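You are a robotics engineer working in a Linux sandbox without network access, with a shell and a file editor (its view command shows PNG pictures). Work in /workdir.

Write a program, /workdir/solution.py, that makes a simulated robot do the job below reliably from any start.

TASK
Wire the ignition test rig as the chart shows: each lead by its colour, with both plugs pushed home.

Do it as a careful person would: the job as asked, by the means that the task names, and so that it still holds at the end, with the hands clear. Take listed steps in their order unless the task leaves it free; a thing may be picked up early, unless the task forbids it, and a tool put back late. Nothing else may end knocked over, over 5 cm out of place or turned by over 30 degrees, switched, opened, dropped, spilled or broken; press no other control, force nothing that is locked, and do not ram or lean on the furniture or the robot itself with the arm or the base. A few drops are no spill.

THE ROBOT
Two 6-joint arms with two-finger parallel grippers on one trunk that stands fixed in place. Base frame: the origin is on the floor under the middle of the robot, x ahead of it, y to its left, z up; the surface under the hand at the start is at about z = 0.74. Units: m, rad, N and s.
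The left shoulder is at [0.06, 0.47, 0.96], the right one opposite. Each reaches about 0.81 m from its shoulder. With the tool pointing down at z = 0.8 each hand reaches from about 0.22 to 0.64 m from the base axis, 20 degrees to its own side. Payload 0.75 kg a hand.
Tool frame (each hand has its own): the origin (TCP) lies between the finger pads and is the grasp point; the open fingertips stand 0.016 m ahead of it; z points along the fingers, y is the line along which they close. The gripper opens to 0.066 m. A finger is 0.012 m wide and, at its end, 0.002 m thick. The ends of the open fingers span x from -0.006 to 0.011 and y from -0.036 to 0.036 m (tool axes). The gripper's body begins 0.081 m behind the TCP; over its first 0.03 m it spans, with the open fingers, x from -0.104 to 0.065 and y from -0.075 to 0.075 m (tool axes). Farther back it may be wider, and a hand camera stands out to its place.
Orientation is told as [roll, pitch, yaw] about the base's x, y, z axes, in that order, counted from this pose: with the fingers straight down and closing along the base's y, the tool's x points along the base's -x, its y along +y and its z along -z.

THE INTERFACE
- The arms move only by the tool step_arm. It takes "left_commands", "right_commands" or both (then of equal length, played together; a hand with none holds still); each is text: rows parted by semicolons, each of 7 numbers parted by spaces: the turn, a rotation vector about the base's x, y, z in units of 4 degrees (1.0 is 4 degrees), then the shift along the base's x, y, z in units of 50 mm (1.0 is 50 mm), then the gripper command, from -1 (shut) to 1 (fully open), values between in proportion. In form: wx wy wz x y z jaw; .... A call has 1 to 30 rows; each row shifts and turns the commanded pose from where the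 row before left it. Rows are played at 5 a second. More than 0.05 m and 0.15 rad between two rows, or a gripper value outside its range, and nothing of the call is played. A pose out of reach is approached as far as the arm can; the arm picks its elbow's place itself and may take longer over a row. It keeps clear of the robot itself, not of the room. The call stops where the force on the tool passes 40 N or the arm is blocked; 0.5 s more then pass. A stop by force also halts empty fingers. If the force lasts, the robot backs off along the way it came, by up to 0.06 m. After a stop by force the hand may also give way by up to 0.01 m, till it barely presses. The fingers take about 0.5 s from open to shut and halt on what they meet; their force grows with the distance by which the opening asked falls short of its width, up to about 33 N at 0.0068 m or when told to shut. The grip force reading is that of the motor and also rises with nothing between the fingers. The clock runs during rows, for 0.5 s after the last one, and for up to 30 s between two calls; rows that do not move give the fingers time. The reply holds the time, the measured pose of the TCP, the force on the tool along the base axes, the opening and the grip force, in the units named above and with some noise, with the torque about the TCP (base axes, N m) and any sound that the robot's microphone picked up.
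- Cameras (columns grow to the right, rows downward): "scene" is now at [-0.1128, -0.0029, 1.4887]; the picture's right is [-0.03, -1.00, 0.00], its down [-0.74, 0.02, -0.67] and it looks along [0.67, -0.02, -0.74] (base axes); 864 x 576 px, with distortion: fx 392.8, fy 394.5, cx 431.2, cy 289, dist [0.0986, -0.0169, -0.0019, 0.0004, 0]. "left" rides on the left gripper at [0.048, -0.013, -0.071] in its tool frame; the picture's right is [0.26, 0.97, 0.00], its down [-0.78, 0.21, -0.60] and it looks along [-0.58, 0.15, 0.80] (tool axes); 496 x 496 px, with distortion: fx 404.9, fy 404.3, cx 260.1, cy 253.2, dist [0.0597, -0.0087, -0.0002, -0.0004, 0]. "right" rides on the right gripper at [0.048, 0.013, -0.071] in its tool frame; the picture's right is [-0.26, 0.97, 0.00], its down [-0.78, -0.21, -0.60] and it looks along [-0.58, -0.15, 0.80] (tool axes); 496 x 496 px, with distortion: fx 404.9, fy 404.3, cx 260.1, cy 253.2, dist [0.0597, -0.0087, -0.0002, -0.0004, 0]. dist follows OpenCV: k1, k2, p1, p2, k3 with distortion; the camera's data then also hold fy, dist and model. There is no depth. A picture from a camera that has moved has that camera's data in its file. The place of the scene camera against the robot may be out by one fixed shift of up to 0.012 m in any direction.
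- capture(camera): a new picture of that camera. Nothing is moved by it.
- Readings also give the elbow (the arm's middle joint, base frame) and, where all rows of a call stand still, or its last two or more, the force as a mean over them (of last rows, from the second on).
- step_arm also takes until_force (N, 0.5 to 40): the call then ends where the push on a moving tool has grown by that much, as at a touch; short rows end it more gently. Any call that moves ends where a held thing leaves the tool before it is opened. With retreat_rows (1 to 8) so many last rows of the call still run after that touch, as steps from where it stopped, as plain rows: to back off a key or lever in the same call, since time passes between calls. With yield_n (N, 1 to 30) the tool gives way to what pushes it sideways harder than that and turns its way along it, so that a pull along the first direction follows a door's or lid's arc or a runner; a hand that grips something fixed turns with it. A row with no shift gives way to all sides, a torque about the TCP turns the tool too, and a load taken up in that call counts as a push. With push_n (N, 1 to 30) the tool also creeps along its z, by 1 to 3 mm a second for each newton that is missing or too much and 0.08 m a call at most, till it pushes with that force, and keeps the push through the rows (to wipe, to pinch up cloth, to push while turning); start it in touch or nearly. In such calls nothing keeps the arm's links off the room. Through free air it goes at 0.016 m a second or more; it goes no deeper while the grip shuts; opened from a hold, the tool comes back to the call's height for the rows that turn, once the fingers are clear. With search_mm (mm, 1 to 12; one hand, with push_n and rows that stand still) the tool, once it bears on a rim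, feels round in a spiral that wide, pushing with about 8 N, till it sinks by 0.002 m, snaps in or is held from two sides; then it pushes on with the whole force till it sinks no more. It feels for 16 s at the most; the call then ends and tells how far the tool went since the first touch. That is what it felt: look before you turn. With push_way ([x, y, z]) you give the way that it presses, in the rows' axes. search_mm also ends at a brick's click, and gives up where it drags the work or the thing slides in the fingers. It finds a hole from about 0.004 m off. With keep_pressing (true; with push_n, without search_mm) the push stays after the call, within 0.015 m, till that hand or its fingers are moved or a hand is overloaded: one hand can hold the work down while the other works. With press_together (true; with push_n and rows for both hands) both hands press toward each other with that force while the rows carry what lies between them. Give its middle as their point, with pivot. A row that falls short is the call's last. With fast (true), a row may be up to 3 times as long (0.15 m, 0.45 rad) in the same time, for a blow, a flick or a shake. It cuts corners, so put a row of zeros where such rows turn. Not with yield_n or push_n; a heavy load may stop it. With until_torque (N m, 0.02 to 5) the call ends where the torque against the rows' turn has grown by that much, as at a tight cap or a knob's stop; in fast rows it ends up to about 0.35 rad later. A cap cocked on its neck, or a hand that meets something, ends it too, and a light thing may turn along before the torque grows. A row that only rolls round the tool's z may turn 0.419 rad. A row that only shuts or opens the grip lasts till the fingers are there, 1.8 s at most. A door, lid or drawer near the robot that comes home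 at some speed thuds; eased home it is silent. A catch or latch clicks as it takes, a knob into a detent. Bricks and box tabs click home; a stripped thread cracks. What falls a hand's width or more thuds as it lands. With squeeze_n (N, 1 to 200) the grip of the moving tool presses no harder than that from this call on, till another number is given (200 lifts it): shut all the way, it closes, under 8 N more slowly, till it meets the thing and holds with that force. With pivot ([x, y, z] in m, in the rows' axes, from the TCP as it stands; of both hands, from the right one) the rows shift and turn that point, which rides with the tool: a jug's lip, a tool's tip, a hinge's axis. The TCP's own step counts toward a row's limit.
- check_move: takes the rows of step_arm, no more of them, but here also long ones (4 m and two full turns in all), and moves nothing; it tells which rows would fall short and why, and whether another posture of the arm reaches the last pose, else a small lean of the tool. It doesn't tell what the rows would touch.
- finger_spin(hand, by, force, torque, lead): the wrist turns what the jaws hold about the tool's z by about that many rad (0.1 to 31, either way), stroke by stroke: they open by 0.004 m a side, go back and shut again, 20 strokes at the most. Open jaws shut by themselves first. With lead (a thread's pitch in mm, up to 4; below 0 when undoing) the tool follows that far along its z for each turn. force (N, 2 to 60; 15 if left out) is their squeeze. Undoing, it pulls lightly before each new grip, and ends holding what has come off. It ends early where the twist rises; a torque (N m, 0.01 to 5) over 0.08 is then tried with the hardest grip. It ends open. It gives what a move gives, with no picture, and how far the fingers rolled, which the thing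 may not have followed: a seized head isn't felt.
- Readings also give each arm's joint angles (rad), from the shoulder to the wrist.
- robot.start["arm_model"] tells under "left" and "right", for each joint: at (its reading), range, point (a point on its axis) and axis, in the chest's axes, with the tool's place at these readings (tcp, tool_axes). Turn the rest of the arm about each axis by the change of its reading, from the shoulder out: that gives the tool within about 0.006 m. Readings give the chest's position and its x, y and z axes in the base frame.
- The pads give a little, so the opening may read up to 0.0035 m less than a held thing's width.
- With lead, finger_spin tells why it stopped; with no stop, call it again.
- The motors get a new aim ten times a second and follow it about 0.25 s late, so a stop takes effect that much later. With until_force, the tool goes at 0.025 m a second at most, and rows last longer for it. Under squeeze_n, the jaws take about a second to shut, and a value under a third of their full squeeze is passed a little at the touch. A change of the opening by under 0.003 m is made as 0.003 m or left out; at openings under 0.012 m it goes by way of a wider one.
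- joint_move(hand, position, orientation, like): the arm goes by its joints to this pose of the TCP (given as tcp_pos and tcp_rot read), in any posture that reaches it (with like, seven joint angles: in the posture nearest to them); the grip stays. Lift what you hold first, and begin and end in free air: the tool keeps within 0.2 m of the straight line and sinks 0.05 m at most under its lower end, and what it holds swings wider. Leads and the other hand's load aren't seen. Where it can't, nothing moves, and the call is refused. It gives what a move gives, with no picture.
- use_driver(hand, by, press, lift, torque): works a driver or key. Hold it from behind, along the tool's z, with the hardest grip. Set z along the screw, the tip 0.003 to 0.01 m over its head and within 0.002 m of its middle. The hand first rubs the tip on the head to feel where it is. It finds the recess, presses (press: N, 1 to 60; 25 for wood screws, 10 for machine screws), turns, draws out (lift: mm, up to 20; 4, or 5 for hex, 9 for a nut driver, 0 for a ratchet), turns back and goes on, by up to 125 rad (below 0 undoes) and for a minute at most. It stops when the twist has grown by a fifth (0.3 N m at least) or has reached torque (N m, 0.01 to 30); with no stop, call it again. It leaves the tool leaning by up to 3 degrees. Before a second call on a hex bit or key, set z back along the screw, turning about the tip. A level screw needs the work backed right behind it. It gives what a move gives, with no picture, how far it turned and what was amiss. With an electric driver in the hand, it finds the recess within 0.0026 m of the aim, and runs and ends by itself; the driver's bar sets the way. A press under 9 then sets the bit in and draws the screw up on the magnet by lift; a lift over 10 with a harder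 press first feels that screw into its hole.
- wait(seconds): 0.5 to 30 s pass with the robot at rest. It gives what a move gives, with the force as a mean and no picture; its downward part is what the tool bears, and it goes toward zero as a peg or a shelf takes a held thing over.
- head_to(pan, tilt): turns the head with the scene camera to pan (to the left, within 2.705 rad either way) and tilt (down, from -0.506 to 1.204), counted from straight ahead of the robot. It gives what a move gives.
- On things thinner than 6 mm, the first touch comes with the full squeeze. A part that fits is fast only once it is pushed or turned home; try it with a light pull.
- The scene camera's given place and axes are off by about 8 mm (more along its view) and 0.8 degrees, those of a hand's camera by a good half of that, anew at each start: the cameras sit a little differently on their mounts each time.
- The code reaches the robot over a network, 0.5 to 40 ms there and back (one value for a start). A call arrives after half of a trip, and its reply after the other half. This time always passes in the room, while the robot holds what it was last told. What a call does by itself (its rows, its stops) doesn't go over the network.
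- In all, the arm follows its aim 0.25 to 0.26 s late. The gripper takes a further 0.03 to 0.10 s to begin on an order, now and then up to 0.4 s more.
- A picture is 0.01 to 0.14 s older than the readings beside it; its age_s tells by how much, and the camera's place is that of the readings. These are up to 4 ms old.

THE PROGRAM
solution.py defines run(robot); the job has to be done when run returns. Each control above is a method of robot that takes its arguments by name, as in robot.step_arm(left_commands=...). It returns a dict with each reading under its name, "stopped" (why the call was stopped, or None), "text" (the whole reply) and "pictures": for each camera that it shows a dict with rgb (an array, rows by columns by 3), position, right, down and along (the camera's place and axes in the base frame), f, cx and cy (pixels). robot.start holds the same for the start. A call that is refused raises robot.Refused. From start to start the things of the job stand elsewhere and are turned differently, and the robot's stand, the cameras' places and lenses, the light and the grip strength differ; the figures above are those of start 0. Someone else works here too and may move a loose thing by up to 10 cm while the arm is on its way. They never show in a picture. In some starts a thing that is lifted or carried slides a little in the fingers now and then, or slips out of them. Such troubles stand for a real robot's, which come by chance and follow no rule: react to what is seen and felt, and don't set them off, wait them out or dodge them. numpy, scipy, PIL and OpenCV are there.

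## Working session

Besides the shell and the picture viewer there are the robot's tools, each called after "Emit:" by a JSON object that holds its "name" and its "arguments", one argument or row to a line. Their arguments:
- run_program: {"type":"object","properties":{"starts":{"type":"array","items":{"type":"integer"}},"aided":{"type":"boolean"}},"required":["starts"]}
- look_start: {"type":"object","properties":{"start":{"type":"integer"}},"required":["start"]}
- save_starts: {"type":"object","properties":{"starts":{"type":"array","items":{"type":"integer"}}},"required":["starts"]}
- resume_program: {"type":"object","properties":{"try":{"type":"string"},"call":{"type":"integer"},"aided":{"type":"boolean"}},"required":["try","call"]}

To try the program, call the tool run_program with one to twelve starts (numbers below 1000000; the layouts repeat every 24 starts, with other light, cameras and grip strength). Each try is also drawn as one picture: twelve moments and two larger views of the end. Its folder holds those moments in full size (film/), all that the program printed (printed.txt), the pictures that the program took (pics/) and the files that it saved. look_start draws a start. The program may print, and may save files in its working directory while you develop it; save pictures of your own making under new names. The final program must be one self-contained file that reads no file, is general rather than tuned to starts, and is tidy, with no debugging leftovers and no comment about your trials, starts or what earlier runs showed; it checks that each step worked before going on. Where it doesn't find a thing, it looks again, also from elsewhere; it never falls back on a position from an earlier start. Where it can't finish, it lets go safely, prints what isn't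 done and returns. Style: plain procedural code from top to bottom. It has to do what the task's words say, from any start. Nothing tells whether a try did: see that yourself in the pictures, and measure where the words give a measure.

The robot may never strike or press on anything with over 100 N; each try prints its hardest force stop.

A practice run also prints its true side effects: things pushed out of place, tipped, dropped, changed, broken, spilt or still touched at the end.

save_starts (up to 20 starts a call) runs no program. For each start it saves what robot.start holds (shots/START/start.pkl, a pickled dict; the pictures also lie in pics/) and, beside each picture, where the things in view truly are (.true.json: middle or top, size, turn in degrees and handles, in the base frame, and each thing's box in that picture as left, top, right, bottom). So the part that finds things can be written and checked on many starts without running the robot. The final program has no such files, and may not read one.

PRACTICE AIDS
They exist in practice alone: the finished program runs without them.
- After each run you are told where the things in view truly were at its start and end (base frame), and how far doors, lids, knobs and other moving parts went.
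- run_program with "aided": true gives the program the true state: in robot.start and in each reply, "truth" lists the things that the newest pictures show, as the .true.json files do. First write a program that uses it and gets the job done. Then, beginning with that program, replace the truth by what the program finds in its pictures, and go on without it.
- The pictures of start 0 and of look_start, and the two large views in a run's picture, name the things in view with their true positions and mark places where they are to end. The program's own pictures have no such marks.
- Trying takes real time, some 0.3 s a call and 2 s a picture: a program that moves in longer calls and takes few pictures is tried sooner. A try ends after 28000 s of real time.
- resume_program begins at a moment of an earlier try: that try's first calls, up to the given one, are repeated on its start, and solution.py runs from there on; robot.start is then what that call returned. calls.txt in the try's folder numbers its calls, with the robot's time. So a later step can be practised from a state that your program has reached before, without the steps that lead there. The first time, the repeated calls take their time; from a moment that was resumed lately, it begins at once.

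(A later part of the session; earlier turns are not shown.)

```bash
cd /workdir && ls src dev runs && wc -l src/*.py && cat src/s0.py src/s1.py
```

```text
dev:
a.png
b.png
base.py
build.py
cal0.pkl
cal12.pkl
cal21.pkl
cal9.pkl
cam.py
e0.py
e1.py
e10.py
e11.py
e2.py
e20.py
e3.py
e4.py
e5.py
e6.py
e7.py
e8.py
e9.py
ed.py
exp.py
kin.py
lg.sh
m0.png
m12.png
m16.png
m4.png
m8.png
mA.png
mm.py
mont.py
p1.py
p2.py
p3.py
p4.py
p5.py
p6.py
res.sh
see.sh
sol.py
st.pkl
t1.py
t10.py
t11.py
t12.py
t13.py
t14.py
t15.py
t2.py
t20.py
t21.py
t22.py
t23.py
t24.py
t25.py
t26.py
t3.py
t4.py
t5.py
t6.py
t7.py
t8.py
t9.py
tv.py
util.py
vv.py

runs:
002_start1
004_start0
005_start0
006_start0
007_start0
008_start0
009_start0
010_start0
011_start0
012_start0
012_start1
012_start2
013_start0
014_start0
015_start5
016_start5
017_start0
018_start0
019_start0
019_start12
019_start21
019_start9
020_start0
021_start0
021_start9
022_start9
023_start9
024_start12
024_start24
024_start33
024_start7

src:
dbg.py
s0.py
s1.py
s2.py
s3.py
s4.py
s5.py
s6.py
   39 src/dbg.py
   89 src/s0.py
  181 src/s1.py
  139 src/s2.py
  184 src/s3.py
  204 src/s4.py
  159 src/s5.py
  307 src/s6.py
 1302 total
"""Wires the ignition test rig: five coloured leads, ten plugs pushed home.

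The socket row is found with the head camera and then surveyed with both hand cameras, which also
calibrates the arms. Each plug is then found, picked up, aimed by sight and pushed in till it snaps.
"""
import itertools
import pickle, time, os  #D

import cv2
import numpy as np
from scipy import ndimage
from scipy.optimize import least_squares
from scipy.spatial.transform import Rotation

# The rig's sockets from left to right, their places along its front, and the chart.
SOCKETS = ('headlamp in', 'regulator DC', 'regulator AC', 'magneto light', 'magneto source', 'magneto pulse',
           'ignition box pulse', 'ignition box source', 'ignition box coil', 'ignition coil in')
ROW = np.array([0.312, 0.216, 0.168, 0.072, 0.024, -0.024, -0.120, -0.168, -0.216, -0.312])
CHART = {'green': (0, 1), 'yellow': (2, 3), 'red': (4, 7), 'blue': (5, 6), 'black': (8, 9)}
HUES = {'red': 3.0, 'yellow': 54.0, 'green': 141.0, 'blue': -141.0}

# Sizes in metres. A plug is measured along its axis from its middle.
TABLE, SOCKET_HEIGHT, BLOCK_TOP, PARTS_TOP = 0.74, 0.766, 0.812, 0.905
RING, BARREL, PIN = 0.0076, 0.006, 0.0017
TIP, FRONT, REAR, TAIL = 0.025, 0.0138, -0.0132, -0.024
LYING = TABLE + BARREL
LONGEST_LEAD = 0.36

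# The arms: the joints that move, how far each trails its aim (rad), and its stiffness (N m / rad).
SIDE = {'left': 1, 'right': -1}
JOINTS = [0, 1, 3, 4, 5, 6]
PLAY = np.array([0.001, 0.012, 0.0045, 0.001, 0.001, 0.001])
STIFFNESS = np.array([73.0, 140.0, 300.0, 50.0, 95.0, 5.0])

# The grippers, in the tool's frame.
FULL_OPENING, LOOK_OPENING, NARROW_OPENING = 0.066, 0.036, 0.021
FINGER_FRONT, FINGER_REAR, FINGER_END = -0.0014, 0.0085, 0.016
GRASP = np.array([0.0035, 0.0, 0.0115])
SIGHT = np.array([-0.007, 0.0, 0.072])

# Survey looks of the left hand (the right one mirrors them): place along the row, yaw, lean, roll, distance.
SURVEY = ((0.27, 0.0, 0.3, 0.0, 0.15), (0.19, 0.4, 0.6, 0.1, 0.08), (0.19, -0.1, 0.4, -0.1, 0.07),
          (0.12, -0.4, 0.35, -0.2, 0.13), (0.025, 0.0, 0.4, -0.35, 0.1), (-0.02, -0.3, 0.6, -0.3, 0.12))

# How far the hand leans back from a plug, the aims tried round a socket's hole (left, up), and the most pick-ups made.
LEANS = (0.45, 0.58)
AIMS = ((0, 0), (0, 0), (0, 0.0015), (0, -0.0015))
MOST_JOBS, MOST_SETBACKS = 36, 16

UP = np.array([0.0, 0.0, 1.0])
FINGERS_DOWN = np.diag([-1.0, 1.0, -1.0])


# Geometry

def unit(v):
    return v / np.linalg.norm(v, axis=-1, keepdims=True)


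def ramp(x, low, high):
    return np.clip((x - low) / (high - low), 0, 1)


def wrap(angle):
    return (angle + np.pi) % (2 * np.pi) - np.pi


def heading(yaw):
    return np.array([np.cos(yaw), np.sin(yaw), 0.0])


def level_axes(yaw):
    """Rows: ahead, to the left, up."""
    return np.array([heading(yaw), heading(yaw + np.pi / 2), UP])


def attitude(yaw=0.0, lean=0.0, roll=0.0):
    """Tool axes for a level plug heading along yaw: the hand leans back from it and rolls about it."""
    return Rotation.from_euler('yxz', [-lean, roll, yaw]).as_matrix() @ FINGERS_DOWN


def turn_between(a, b):
    return cv2.Rodrigues(b @ a.T)[0].ravel()


def damped_solve(matrix, wanted):
    return np.linalg.solve(matrix.T @ matrix + 1e-5 * np.eye(matrix.shape[1]), matrix.T @ wanted)


# The arms

def forward(bot, hand, q):
    """Place and axes of the tool at these joint angles, and the Jacobian."""
    model = bot['model'][hand]
    turn, shift = np.eye(3), np.array(bot['reading']['chest position'])
    points, axes = [], []
    for angle, j in zip(q, JOINTS):
        point, axis = np.array(model['point'][j]), unit(np.array(model['axis'][j]))
        points.append(turn @ point + shift)
        axes.append(turn @ axis)
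        step = cv2.Rodrigues(axis * (angle - model['at'][j]))[0]
        shift = shift + turn @ (point - step @ point)
        turn = turn @ step
    tcp = turn @ model['tcp'] + shift
    jacobian = np.hstack([np.cross(axes, tcp - np.array(points)), axes]).T
    return tcp, turn @ np.array(model['tool_axes']).T, jacobian


def inverse(bot, hand, q, place, axes):
    """Joint angles near q for a pose, and whether they reach it."""
    q = np.array(q)
    for _ in range(30):
        tcp, now, jacobian = forward(bot, hand, q)
        error = np.r_[place - tcp, turn_between(now, axes)]
        if np.abs(error).max() < 2e-5:
            break
        step = damped_solve(jacobian, error)
        q += step * min(1.0, 0.5 / np.abs(step).max())
        q[2] = max(q[2], 0.25)
    return q, np.abs(error).max() < 0.002


def posture(bot, hand, place, axes, near=None):
    """Joint angles for a pose with the forearm little twisted (or staying near given angles), and whether they work."""
    wrist = place - 0.2 * axes[:, 2] - bot['model'][hand]['point'][0]
    waist = -np.arctan2(wrist[1], wrist[0])
    seed = [waist, 0.0, 1.3, 0.0, 0.8, wrap(waist + np.arctan2(-axes[0, 1], axes[1, 1]))]
    q, reached = inverse(bot, hand, seed if near is None else near, place, axes)
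    low, high = np.array(bot['model'][hand]['range'])[JOINTS].T + bot['offsets'][hand]
    near = np.zeros(6) if near is None else near

    def outside(angles):
        return np.any((angles < low + 0.06) | (angles > high - 0.06))

    q = min(wrap(q), wrap(q * [1, 1, 1, 1, -1, 1] + [0, 0, 0, np.pi, 0, np.pi]),
            key=lambda angles: 100 * outside(angles) + abs(angles[3]) + 0.3 * abs(angles[3] - near[3]))
    return q, reached and not outside(q)


def read_joints(bot, hand):
    return np.array(bot['reading'][hand + '_joint angles'])[JOINTS]


def read_pose(bot, hand):
    reading = bot['reading']
    turn = Rotation.from_euler('xyz', reading[hand + '_tcp_rot']).as_matrix()
    return np.array(reading[hand + '_tcp_pos']), turn @ FINGERS_DOWN


def corrected(bot, hand, q, place, axes, offsets):
    """Where the tool truly is if the joint readings are out by these offsets."""
    read, true = forward(bot, hand, q), forward(bot, hand, q + offsets)
    return place + true[0] - read[0], true[1] @ read[1].T @ axes


def pose(bot, hand):
    return corrected(bot, hand, read_joints(bot, hand), *read_pose(bot, hand), bot['offsets'][hand])


def tool_point(bot, hand, point):
    place, axes = pose(bot, hand)
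    return place + axes @ point


def width(bot, hand):
    return bot['reading'][hand + '_width']


def play_rows(bot, hand, steps):
    """Sends shifts and turns as rows; False if the robot stopped them."""
    jaw = 2 * bot['opening'][hand] / FULL_OPENING - 1
    rows = []
    for step in steps:
        parts = 1 + int(max(np.linalg.norm(step[:3]) / 0.049, np.linalg.norm(step[3:]) / 0.148))
        rows += ['%.4f %.4f %.4f %.4f %.4f %.4f %.3f' % (*(step[3:] / parts / np.radians(4)), *(step[:3] / parts / 0.05), jaw)] * parts
    for first in range(0, len(rows), 30):
        bot['reading'] = bot['robot'].step_arm(**{hand + '_commands': ';'.join(rows[first:first + 30])})
        bot['calls'] += 1  #D
        note_sounds(bot, hand)  #D
        if bot['reading']['stopped']:
            bot['lag'][hand] = np.zeros(6)
            return False
    return True


def play_path(bot, hand, path):
    """Plays the differences along a path of joint readings."""
    poses = [forward(bot, hand, q) for q in path]
    return play_rows(bot, hand, [np.r_[b[0] - a[0], turn_between(a[1], b[1])] for a, b in zip(poses, poses[1:])])


def set_jaws(bot, hand, opening):
    bot['opening'][hand] = opening
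    play_rows(bot, hand, [np.zeros(6)])


def nudge(bot, hand, shift):
    """A small shift of the aim; False if it was stopped."""
    q = read_joints(bot, hand)
    return play_path(bot, hand, [q, q + damped_solve(forward(bot, hand, q + bot['offsets'][hand])[2], np.r_[shift, 0, 0, 0])])


def move(bot, hand, place, axes, speed=0.25):
    """Takes the tool to a pose in a straight line, allowing for how the joints trail; False if stopped."""
    start = read_joints(bot, hand) + bot['offsets'][hand]
    here, now = pose(bot, hand)
    origin, origin_axes, _ = forward(bot, hand, start)
    goal = posture(bot, hand, origin + place - here, axes @ now.T @ origin_axes, start)[0]
    way = forward(bot, hand, goal)[0] - origin
    count = 1 + int(max(np.linalg.norm(way) / (speed / 5), np.linalg.norm(goal - start) / 0.14))
    shares = np.linspace(0, 1, count + 1)
    path = start + np.outer(shares, goal - start)
    for q, share in zip(path, shares):
        for _ in range(3):
            tcp, _, jacobian = forward(bot, hand, q)
            q[:3] += np.clip(damped_solve(jacobian[:3, :3], origin + share * way - tcp), -0.2, 0.2)
    travel = path[-1] - path[max(count - 3, 0)]
    lag = np.where(np.abs(travel) > 0.0012, np.sign(travel) * PLAY, bot['lag'][hand] * 0.7)
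    path += np.outer(shares, lag - bot['lag'][hand]) - bot['offsets'][hand]
    bot['lag'][hand] = lag
    return play_path(bot, hand, path)


def settle(bot, hand, place, axes, within=0.002, speed=0.25):
    """Moves and corrects till the tool is at the pose; False if it was stopped or stays far off."""
    for _ in range(4):
        here, now = pose(bot, hand)
        if np.linalg.norm(place - here) < within and np.linalg.norm(turn_between(now, axes)) < 0.012 + 3 * within:
            return True
        if not move(bot, hand, place, axes, speed):
            return False
    return np.linalg.norm(place - pose(bot, hand)[0]) < within + 0.006


def travel(bot, hand, place, axes, height, within=0.004, speed=0.25):
    """Goes up to a height, across, and down to the pose."""
    here, now = pose(bot, hand)
    if here[2] < height - 0.01 and not move(bot, hand, here + (height - here[2]) * UP, now, speed):
        return False
    if not settle(bot, hand, place + max(height - place[2], 0) * UP, axes, 0.015, speed):
        return False
    return settle(bot, hand, place, axes, within, speed)


def creep(bot, hand, point, goal, way, beyond):
    """Steps a point of the tool along a line to a goal and at most so far beyond; returns how far the aim pressed on at a touch."""
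    pressed, stalls = 0.0, 0
    for _ in range(30):
        off = tool_point(bot, hand, point) - goal
        along = off @ way
        if along > beyond:
            return 0.0
        step = np.clip(-0.45 * along, 0.0012, 0.004)
        free = nudge(bot, hand, step * way - (0.0 if stalls else 0.5) * (off - along * way))
        advance = (tool_point(bot, hand, point) - goal) @ way - along
        pressed, stalls = (pressed + step - advance, stalls + 1) if advance < 0.4 * step else (0.0, 0)
        say('    creep', mm(off), 'pressed %.1f' % (pressed * 1000), level=2)  #D
        if not free or (stalls >= 2 and pressed > 0.0025):
            break
    return max(pressed, 0.001)


def park(bot, hand):
    """Takes a hand up and aside, out of the head camera's view of the work."""
    place = np.array([0.32, 0.45 * SIDE[hand], 1.0])
    for _ in range(3):
        if np.linalg.norm(pose(bot, hand)[0] - place) < 0.04 or travel(bot, hand, place, attitude(), 0.87, 0.04):
            break
```

```bash
cd /workdir && cat src/s5.py src/s6.py
```

```text
# Choosing hands and postures

def effort(bot, hand, place, axes, elbow):
    """How awkward a pose is for an arm that should keep its elbow bent so much: 0 if easy, infinite if out of reach."""
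    shoulder = np.array(bot['model'][hand]['point'][1]) + bot['reading']['chest position']
    if np.linalg.norm(place - 0.2 * axes[:, 2] - shoulder) > 0.6:
        return np.inf
    q, works = posture(bot, hand, place, axes)
    if not works or q[2] < 0.45:
        return np.inf
    wrist = min(abs(q[4]), abs(q[4] - bot['offsets'][hand][4]))
    return (max(elbow - q[2], 0) / 0.12) ** 2 + (max(0.32 - wrist, 0) / 0.12) ** 2


def clearance(bot, place, axes):
    """The least gap between the gripper and the rig."""
    fingers = [finger_corners(side, NARROW_OPENING, length) for side in (1, -1) for length in (0.015, 0.03, 0.045, 0.06)]
    body = list(itertools.product((-0.104, 0.065), (-0.075, 0.075), (-0.081, -0.11)))
    points = place + np.vstack(fingers + [body]) @ axes.T
    behind = (points - bot['rig']['centre']) @ heading(bot['rig']['yaw'])
    return min(np.maximum(-behind, points[:, 2] - BLOCK_TOP).min(), np.maximum(0.042 - behind, points[:, 2] - PARTS_TOP).min())


def plan_push(bot, hand, number, lean):
    """The cost and the best roll for pushing a plug into a socket; under the headlamp the hand has to lean far back."""
    key = (hand, number, lean)
    if SOCKETS[number] == 'headlamp in' and lean < max(LEANS):
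        return np.inf, 0.0
    if key not in bot['pushes']:
        rig, options = bot['rig'], []
        for roll in np.array([0, -0.15, 0.15, -0.3, 0.3, -0.45, -0.6]) * SIDE[hand]:
            axes = attitude(rig['yaw'], lean, roll)
            seated = socket_place(rig, number) - FRONT * heading(rig['yaw']) - axes @ GRASP
            cost = max(effort(bot, hand, seated - back * heading(rig['yaw']), axes, 1.0) for back in (0, 0.03))
            options.append((cost + 2 * abs(roll) + 4 * (lean - LEANS[0]), roll))
        bot['pushes'][key] = min(options)
    return bot['pushes'][key]


def plan_grasp(bot, hand, place, yaw, lean):
    """The cost and the best roll for grasping or laying down a plug on the table."""
    best = (np.inf, 0.0)
    for roll in (0, -0.1, 0.1, -0.2, 0.2):
        if 25 * roll ** 2 < best[0]:
            axes = attitude(yaw, lean, roll)
            tcp = np.r_[place[:2], LYING] - axes @ GRASP
            gap = min(clearance(bot, tcp, axes), clearance(bot, tcp + axes @ (GRASP - SIGHT), axes))
            if gap > 0.002:
                best = min(best, (effort(bot, hand, tcp, axes, 0.7) + 25 * roll ** 2 + 2 * ramp(gap, 0.01, 0.002), roll))
    return best


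def clutter(table, place, yaw, along, across):
    """How much of two strips beside a plug's axis is taken up by leads."""
    s, t = np.meshgrid(np.linspace(*along, 9), np.r_[np.linspace(*across, 4), -np.linspace(*across, 4)])
    points = place + s[..., None] * heading(yaw) + t[..., None] * heading(yaw + np.pi / 2)
    return float(sample(table['busy'], ((points - table['origin']) / table['cell'])[..., 1::-1]).mean())


def look_at_table(bot):
    """The loose plugs of each colour, and a map of what is taken up by leads."""
    cell, face = 0.0015, bot['rig']['centre'][0]
    view = head_look(bot)
    grid, maps = table_maps(bot, view, np.array([(0.2 + face + 0.03) / 2, 0.0]), ((face + 0.03 - 0.2) / 2, 0.6), cell)
    plugs = {colour: plug_candidates(maps[colour], grid, cell, 5) if open_sockets(bot, colour) else [] for colour in CHART}
    return {'plugs': plugs, 'busy': np.max(list(maps.values()), axis=0).astype(np.float32), 'origin': grid[0, 0], 'cell': cell, 'view': view}


def open_sockets(bot, colour):
    return [number for number in CHART[colour] if number not in bot['home']]


def setbacks(bot, colour, plug, **alike):
    """How many jobs of a kind have failed on the plug at this place."""
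    return sum(job['colour'] == colour and np.linalg.norm(job['plug']['place'] - plug['place']) < 0.02
               and all(job.get(key) == value for key, value in alike.items()) for job in bot['failed'])


def plan_relay(bot, table, colour, plug, number, takers):
    """The best way to lay a plug where a hand that can reach its socket can take it up."""
    rig = bot['rig']
    cost, hand, lean = min((plan_grasp(bot, hand, plug['place'], plug['yaw'], lean)[0] + abs(lean - LEANS[0])
                            + setbacks(bot, colour, plug, hand=hand, lean=lean), hand, lean) for hand in SIDE for lean in LEANS + (0.2, -0.1))
    best = {'cost': np.inf}
    if cost == np.inf:
        return best
    anchors = [socket_place(rig, other) for other in CHART[colour] if other in bot['home']]
    spots = []
    for x, y in itertools.product(np.arange(0.30, rig['centre'][0] - 0.075, 0.02), np.arange(-0.4, 0.41, 0.02)):
        spot = np.array([x, y, LYING])
        price = (8 * clutter(table, spot, rig['yaw'], (-0.03, 0.03), (0.0, 0.022)) + 3 * abs(y - socket_place(rig, number)[1])
                 + 3 * np.linalg.norm(spot - plug['place']) + 5 * abs(rig['centre'][0] - 0.13 - x))
        if all(np.linalg.norm(spot - anchor) < 0.2 for anchor in anchors) and np.linalg.norm(spot - plug['place']) > 0.03:
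            spots.append((price, spot))
    for price, spot in sorted(spots, key=lambda entry: entry[0]):
        if cost + price < best['cost']:
            laying, roll = plan_grasp(bot, hand, spot, rig['yaw'], lean)
            if cost + price + laying < best['cost']:
                price += laying + 2 * min(plan_grasp(bot, taker, spot, rig['yaw'], taker_lean)[0] + extra for extra, taker, taker_lean in takers)
                if cost + price < best['cost']:
                    best = {'cost': cost + price, 'hand': hand, 'lean': lean, 'spot': spot, 'roll': roll}
    return best


def plan_job(bot, table, colour, plug, number):
    """The cheapest way to get a plug into a socket, or else nearer to it."""
    pushes = [(*plan_push(bot, hand, number, lean), hand, lean) for hand in SIDE for lean in LEANS]
    least = min(push[0] for push in pushes)
    best = {'cost': np.inf}
    for cost, roll, hand, lean in pushes:
        if cost - least < best['cost']:
            cost += plan_grasp(bot, hand, plug['place'], plug['yaw'], lean)[0] - least + setbacks(bot, colour, plug, hand=hand, lean=lean)
            if cost < best['cost']:
                best = {'cost': cost, 'hand': hand, 'lean': lean, 'roll': roll}
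    if best['cost'] > 3:
        relay = plan_relay(bot, table, colour, plug, number, [(c - least, hand, lean) for c, _, hand, lean in pushes if c < least + 2])
        best = min(best, dict(relay, cost=relay['cost'] + 1.5), key=lambda job: job['cost'])
    return dict(best, colour=colour, plug=plug, socket=number)


def loose_plugs(bot, table, colour):
    """The likeliest places of a lead's loose plugs, from left to right."""
    def merit(plugs):
        ends = [plug['place'] for plug in plugs] + [socket_place(bot['rig'], number) for number in CHART[colour] if number in bot['home']]
        return (sum(plug['score'] - 0.15 * setbacks(bot, colour, plug, unseen=True) for plug in plugs)
                - (np.linalg.norm(ends[0] - ends[-1]) > LONGEST_LEAD))

    plugs = table['plugs'][colour]
    choices = itertools.combinations(plugs, min(len(plugs), len(open_sockets(bot, colour))))
    return sorted(max(choices, key=merit), key=lambda plug: -plug['place'][1]) if plugs else []


def choose_job(bot, table):
    """The next plug to take: one that is plain to see and free to grasp, of the lead in hand if there is one."""
    rig, options = bot['rig'], []
    loose = {colour: loose_plugs(bot, table, colour) for colour in CHART}
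    for colour, plugs in loose.items():
        sockets = open_sockets(bot, colour)
        left, right = (socket_place(rig, number)[1] for number in CHART[colour])
        buried = sum(right - 0.02 < other['place'][1] < left + 0.02 and other['place'][0] > rig['centre'][0] - 0.17
                     for c in CHART if c != colour for other in loose[c])
        for plug, number in zip(plugs, sockets) if len(plugs) == 2 else itertools.product(plugs, sockets):
            cost = 8 * clutter(table, plug['place'], plug['yaw'], (-0.008, 0.008), (0.010, 0.017))
            cost += 6 * ramp(plug['score'], 0.6, 0.2) + 2 * setbacks(bot, colour, plug) - 2 * (colour == bot['last'])
            if len(sockets) == 2:
                towards_partner = (socket_place(rig, number)[1] - plug['place'][1]) * (1 if number == sockets[1] else -1)
                cost += 1 + 1.5 * buried + 4 * ramp(towards_partner, 0.02, 0.1)
            options.append((cost, colour, plug, number))
    best = {'cost': np.inf}
    for cost, colour, plug, number in sorted(options, key=lambda option: option[0]):
        if cost < best['cost']:
            job = plan_job(bot, table, colour, plug, number)
            say('  option', colour, number, mm(plug['place']), 'yaw %.2f score %.2f base %.2f job %.2f' % (plug['yaw'], plug['score'], cost, job['cost']), job.get('hand'), 'spot' in job, level=2)  #D
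            best = min(best, dict(job, cost=job['cost'] + cost), key=lambda option: option['cost'])
            if job['cost'] == np.inf:
                bot['failed'].append(dict(job, unseen=True))
    return best if best['cost'] < np.inf else None


# Handling plugs

def holding(bot, hand):
    return 0.007 < width(bot, hand) < 0.0125


def let_go(bot, hand):
    """Opens the fingers a little and draws them back along themselves."""
    set_jaws(bot, hand, NARROW_OPENING)
    place, axes = pose(bot, hand)
    move(bot, hand, place - 0.035 * unit(axes[:, 2] - UP), axes, 0.1)


def touch_down(bot, hand, point, goal):
    """Lowers the hand till it touches the table, and takes the weight off again."""
    pressed = creep(bot, hand, point, goal, -UP, 0.012)
    nudge(bot, hand, (pressed + 0.002) * UP)


def look_at_plug(bot, hand, colour, state, reach):
    """The plug's state as the hand's camera shows it (or None), the picture, and where other leads are in it."""
    view = hand_look(bot, hand)
    maps = likeness(view, state)
    seen = see_lying(view, maps.pop(colour), state, reach)
    sketch(bot, view, state if seen is None else seen, 'plug', colour)  #D
    return seen, view, np.max(list(maps.values()), axis=0)


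def hover(bot, hand, state, axes):
    """Takes the hand to where its camera has a plug in full view."""
    if bot['opening'][hand] != LOOK_OPENING:
        set_jaws(bot, hand, LOOK_OPENING)
    return travel(bot, hand, state[:3] - axes @ SIGHT, axes, min(0.85, max(0.82, pose(bot, hand)[0][2])))


def straddle(bot, hand, colour, state, axes, along):
    """Brings the fingers close over a place along a plug; returns the plug's state as seen from there, or None."""
    place = state[:3] + along * heading(state[3]) - axes @ GRASP
    set_jaws(bot, hand, NARROW_OPENING)
    if settle(bot, hand, place + 0.036 * UP, axes) and move(bot, hand, place + 0.018 * UP, axes, 0.1):
        return look_at_plug(bot, hand, colour, state, 0.009)[0]
    return None


def shut_on(bot, hand, colour, lean, state):
    """Shuts the fingers on a plug; returns how it then sits in them, or None."""
    place, axes = pose(bot, hand)
    set_jaws(bot, hand, 0.0)
    say('  shut', width(bot, hand), 'seen', mm(state[:3]), 'grasp', mm(tool_point(bot, hand, GRASP)))  #D
    if not holding(bot, hand):
        let_go(bot, hand)
        return None
    to_grip = attitude(0, lean, 0) @ axes.T
    middle = to_grip @ (state[:3] - place)
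    return {'colour': colour, 'lean': lean, 'state': np.array([middle[0], 0.0, middle[2], 0.0, np.arcsin((to_grip @ plug_axis(state))[2])])}


def pick(bot, job):
    """Looks at a lying plug from close by and grasps it where it is freest; returns how it sits in the fingers, or None."""
    hand, colour, lean = job['hand'], job['colour'], job['lean']
    state, view = np.r_[job['plug']['place'], job['plug']['yaw'], 0.0], None
    for _ in range(3):
        cost, roll = plan_grasp(bot, hand, state[:3], state[3], lean)
        if cost > 8:
            say('  no grasp')  #D
            return None
        axes = attitude(state[3], lean, roll)
        if view is not None and np.linalg.norm(turn_between(pose(bot, hand)[1], axes)) < 0.6:
            break
        if not hover(bot, hand, state, axes):
            return None
        state, view, others = look_at_plug(bot, hand, colour, state, 0.024)
        if state is None:
            job['unseen'] = True
            return None
    else:
        return None
    options = [(crowding(view, others, state, (s - 0.006, s + 0.006), (0.002, 0.013), (-0.003, 0.003, 0.008)) + 3 * abs(s), s)
               for s in np.arange(-0.006, 0.0041, 0.002)]
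    along = min(options)[1]
    covered_nose = crowding(view, others, state, (along, TIP), (0.0, 0.005), (0.004, 0.008)) > 0.03
    say('  crowding', [round(o[0] - 3 * abs(o[1]), 2) for o in options], 'along', mm(along), 'nose', covered_nose)  #D
    state = straddle(bot, hand, colour, state, axes, along)
    if state is None:
        return None
    touch_down(bot, hand, GRASP, state[:3] + along * heading(state[3]))
    place, axes = pose(bot, hand)
    state[2] = BARREL + min((place + finger_corners(side, NARROW_OPENING, 0) @ axes.T)[:, 2].min() for side in (1, -1))
    state[4] = 0.0
    grip = shut_on(bot, hand, colour, lean, state)
    drawn_back = place - 0.03 * heading(state[3]) + 0.004 * UP
    if grip is not None and covered_nose and clearance(bot, drawn_back, axes) > 0.005:
        move(bot, hand, drawn_back, axes, 0.06)
    return grip


def held_point(grip, along):
    """A point on the held plug's axis, in the tool's frame."""
    return (grip['state'][:3] + along * plug_axis(grip['state'])) @ attitude(0, grip['lean'], 0)


def carry(bot, hand, place, axes):
    """Lifts the held plug over the other leads and brings it to a pose, keeping away from the rig; False if it did not get there."""
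    here, now = pose(bot, hand)
    ahead = heading(bot['rig']['yaw'])
    lifted = np.r_[here[:2], 0.805]
    too_near = (lifted - bot['rig']['centre']) @ ahead + 0.07
    for stop, stop_axes in [(lifted, now)] + [(lifted - too_near * ahead, now)] * int(too_near > 0.005):
        if not (move(bot, hand, stop, stop_axes, 0.12) and holding(bot, hand)):
            return False
    return travel(bot, hand, place, axes, 0.8, 0.004, 0.12) and holding(bot, hand)


def lay_down(bot, hand, grip, spot, axes):
    """Lowers the held plug to a spot on the table and lets go."""
    middle = held_point(grip, 0)
    if holding(bot, hand) and carry(bot, hand, np.r_[spot[:2], LYING + 0.015] - axes @ middle, axes):
        touch_down(bot, hand, middle, np.r_[spot[:2], LYING])
    let_go(bot, hand)


def approach(bot, hand, point, goal, axes, beyond):
    """Lines a point of the tool up before a place on the rig's front and creeps to it; returns what creep does, or None if stopped."""
    ahead = heading(bot['rig']['yaw'])
    if not (settle(bot, hand, goal - 0.024 * ahead - axes @ point, axes, 0.003, 0.1) and holding(bot, hand)):
        return None
    move(bot, hand, goal - 0.013 * ahead - axes @ point, axes, 0.1)
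    return creep(bot, hand, point, goal, ahead, beyond)


def take_aim(bot, hand, grip, hole, axes):
    """Touches the rig's front with the pin above a socket, then looks at both; returns the grip and the hole's place, or None."""
    ahead, frame = heading(bot['rig']['yaw']), attitude(0, grip['lean'], 0)
    tip = held_point(grip, TIP)
    if not approach(bot, hand, tip, hole + 0.009 * UP, axes, 0.012):
        return None
    touch_place, touch_axes = pose(bot, hand)
    say('  touched', mm(touch_place + touch_axes @ tip - hole))  #D
    hole = hole + ((touch_place + touch_axes @ tip - hole) @ ahead) * ahead
    move(bot, hand, touch_place - 0.014 * ahead, axes, 0.1)
    aside = axes @ (np.array([0, 0.35 * (bot['mount'][hand][1] - 0.013 * SIDE[hand]), -0.004]) @ frame)
    if not (settle(bot, hand, hole - 0.014 * ahead + aside - axes @ tip, axes, 0.0025, 0.1) and holding(bot, hand)):
        return None
    view = tool_look(bot, hand)
    grip_view = carried(view, np.zeros(3), frame)
    member = likeness(carried(without_fingers(view, width(bot, hand)), *pose(bot, hand)), hole - 0.07 * ahead)[grip['colour']]
    state, share = see_held(grip_view, member, grip, width(bot, hand))
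    say('  held share %.2f' % share, mm(state[:3]), state[3:].round(3), 'expected', mm(grip['state'][:3]), grip['state'][3:].round(3))  #D
    sketch(bot, grip_view, state, 'held', (grip, width(bot, hand)))  #D
    if share > 0.4:
        grip = dict(grip, state=state)
    hole = hole + ((touch_place + touch_axes @ held_point(grip, TIP) - hole) @ ahead) * ahead
    outline = plug_outline(grip_view, grip['state'])[0][0] @ frame
    view = carried(covered(without_fingers(view, width(bot, hand)), outline), *pose(bot, hand))
    rings = find_rings(view, hole, bot['rig']['yaw'], (0.006, 0.006), bot['ring'][hand], True)
    say('  ring', [(mm(c - hole), round(s, 2)) for c, s in rings])  #D
    rings = [(share, centre) for centre, share in rings if share > 0.2 and np.linalg.norm(centre - hole) < 0.01]
    return grip, max(rings, key=lambda ring: ring[0])[1] if rings else hole


def push(bot, hand, tip, hole, pressed, most=28):
    """Pushes straight on with a growing force, then eases off; returns whether the plug snapped in, and how deep it went."""
    ahead = heading(bot['rig']['yaw'])
    q = read_joints(bot, hand)
    jacobian = forward(bot, hand, q + bot['offsets'][hand])[2]
    per_metre = damped_solve(jacobian, np.r_[ahead, 0, 0, 0])
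    per_newton = jacobian.T @ np.r_[ahead, np.cross(pose(bot, hand)[1] @ tip, ahead)] / STIFFNESS
    start = depth = (tool_point(bot, hand, tip) - hole) @ ahead
    sent, snapped = pressed * per_metre, False
    for force in range(2, most + 1, 2):
        wanted = (depth - start + 0.0005) * per_metre + (12 if snapped else force) * per_newton
        free = play_path(bot, hand, [q + sent, q + wanted])
        sent, was_in = wanted, snapped
        depth = (tool_point(bot, hand, tip) - hole) @ ahead
        snapped = snapped or 'snap' in bot['reading']['text']
        say('    push', force, mm(tool_point(bot, hand, tip) - hole), bot['reading'][hand + '_force'], bot['reading'][hand + '_torque'], snapped, level=2)  #D
        stuck = force >= 8 and depth < min(0.00025 * force, 0.004)
        if not free or was_in or (not snapped and (stuck or np.linalg.norm(bot['reading'][hand + '_force']) > 37)):
            break
    say('  pushed', force, 'depth', mm(depth), 'snapped', snapped, 'torque', bot['reading'][hand + '_torque'])  #D
    if free:
        play_path(bot, hand, np.linspace(q + sent, read_joints(bot, hand) - bot['lag'][hand], 4))
        bot['lag'][hand] = np.zeros(6)
    return snapped, depth


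def insert(bot, hand, grip, number, roll):
    """Brings the held plug to a socket and pushes it home; True once it has snapped in."""
    yaw = bot['rig']['yaw']
    ahead, left, _ = level_axes(yaw)
    hole = socket_place(bot['rig'], number)
    axes = attitude(yaw, grip['lean'], roll)
    if not carry(bot, hand, hole - 0.04 * ahead + 0.009 * UP - axes @ held_point(grip, TIP), axes):
        return False
    for sideways, upward in AIMS:
        aim = take_aim(bot, hand, grip, hole, axes)
        if aim is None:
            return False
        grip, hole = aim
        tell_truth(bot, hand, grip, number)  #D
        tip = held_point(grip, TIP)
        axes = attitude(yaw, grip['lean'] - np.clip(grip['state'][4], -0.2, 0.04), roll)
        pressed = approach(bot, hand, tip, hole + sideways * left + upward * UP, axes, -0.0003)
        if pressed is None:
            return False
        say('  at hole', mm(tool_point(bot, hand, tip) - hole), 'pressed', mm(pressed), 'q', read_joints(bot, hand).round(2))  #D
        snapped, depth = push(bot, hand, tip, hole, pressed)
        if not snapped and depth > 0.004:
            snapped, depth = push(bot, hand, tip, hole, 0.0)
        if snapped:
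            return True
        for _ in range(3):
            place, now = pose(bot, hand)
            if move(bot, hand, place - (0.015 + (tool_point(bot, hand, tip) - hole) @ ahead) * ahead, now, 0.05):
                break
        if depth > 0.004:
            break
    return False


def do_job(bot, job):
    """Takes a plug to its socket, or to the spot where it is handed on; True if that worked."""
    hand = job['hand']
    grip = pick(bot, job)
    if grip is None:
        return False
    axes = attitude(bot['rig']['yaw'], job['lean'], job['roll'])
    if 'spot' in job:
        lay_down(bot, hand, grip, job['spot'], axes)
        return True
    if insert(bot, hand, grip, job['socket'], job['roll']):
        bot['home'].add(job['socket'])
        let_go(bot, hand)
        return True
    spot = socket_place(bot['rig'], job['socket']) - 0.11 * heading(bot['rig']['yaw'])
    lay_down(bot, hand, grip, spot, attitude(bot['rig']['yaw'], job['lean'], plan_grasp(bot, hand, spot, bot['rig']['yaw'], job['lean'])[1]))
    return False


def inspect(bot, number, colour):
    """Looks closely at a plug that was pushed home and pushes it again if it stands out; False if it needs another look."""
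    rig = bot['rig']
    _, roll, hand, lean = min((*plan_push(bot, hand, number, lean), hand, lean) for hand in SIDE for lean in LEANS)
    park(bot, 'left' if hand == 'right' else 'right')
    axes = attitude(rig['yaw'], lean, roll)
    seated = np.r_[socket_place(rig, number) - FRONT * heading(rig['yaw']), rig['yaw'], 0.0]
    if not hover(bot, hand, seated, axes):
        return False
    say('INSPECT', number, colour, hand)  #D
    state, view, _ = look_at_plug(bot, hand, colour, seated, 0.014)
    if state is None:
        bot['home'].discard(number)
        return False
    gap = see_gap(view, state, rig['yaw'])
    if gap is not None and gap < 0.0009:
        return True
    state = straddle(bot, hand, colour, state, axes, 0.0)
    if state is not None:
        creep(bot, hand, GRASP, state[:3], -UP, -0.0005)
        grip = shut_on(bot, hand, colour, lean, state)
        if grip is not None:
            tip = held_point(grip, TIP)
            push(bot, hand, tip, tool_point(bot, hand, tip) - 0.007 * heading(rig['yaw']), 0.0, 22)
            let_go(bot, hand)
    return False


def wire(bot):
    """Seats plug after plug; returns the sockets whose plugs were at last seen to be home."""
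    colours = {number: colour for colour, numbers in CHART.items() for number in numbers}
    confirmed = set()
    for _ in range(3):
        while len(bot['home']) < len(SOCKETS) and len(bot['failed']) < MOST_SETBACKS and bot['jobs'] < MOST_JOBS:
            checkpoint(bot)  #D
            bot['jobs'] += 1
            table = look_at_table(bot)
            job = choose_job(bot, table)
            sketch_table(bot, table)  #D
            if job is None:
                continue
            say('JOB', job['colour'], job['socket'], job['hand'], 'lean', job['lean'], 'roll', job['roll'], 'from', mm(job['plug']['place']), 'yaw %.2f score %.2f' % (job['plug']['yaw'], job['plug']['score']), 'cost %.1f' % job['cost'], 'relay to %s' % mm(job['spot']) if 'spot' in job else '')  #D
            bot['last'] = job['colour']
            if not do_job(bot, job):
                say('SETBACK')  #D
                bot['failed'].append(job)
        checkpoint(bot)  #D
        seated = sorted(bot['home'])
        confirmed = {number for number in seated if inspect(bot, number, colours[number])}
        if len(confirmed) == len(seated):
            break
    return confirmed


def run(robot):
    bot = {'robot': robot, 'reading': robot.start, 'model': robot.start['arm_model'],
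           'opening': dict.fromkeys(SIDE, FULL_OPENING), 'lag': dict.fromkeys(SIDE, np.zeros(6)),
           'offsets': dict.fromkeys(SIDE, np.zeros(6)), 'mount': dict.fromkeys(SIDE, np.zeros(3)), 'head': (np.zeros(3), np.eye(3)),
           'home': set(), 'failed': [], 'pushes': {}, 'last': None, 'jobs': 0}
    resumed = restore(bot)  #D
    confirmed = wire(bot) if resumed or locate_rig(bot) else set()
    for hand in SIDE:
        park(bot, hand)
    missing = [f'{colour} lead to {SOCKETS[number]}' for colour in CHART for number in CHART[colour] if number not in confirmed]
    print('Not done: ' + '; '.join(missing) if missing else 'All five leads are wired and every plug is home.')
    summary(bot)  #D
```

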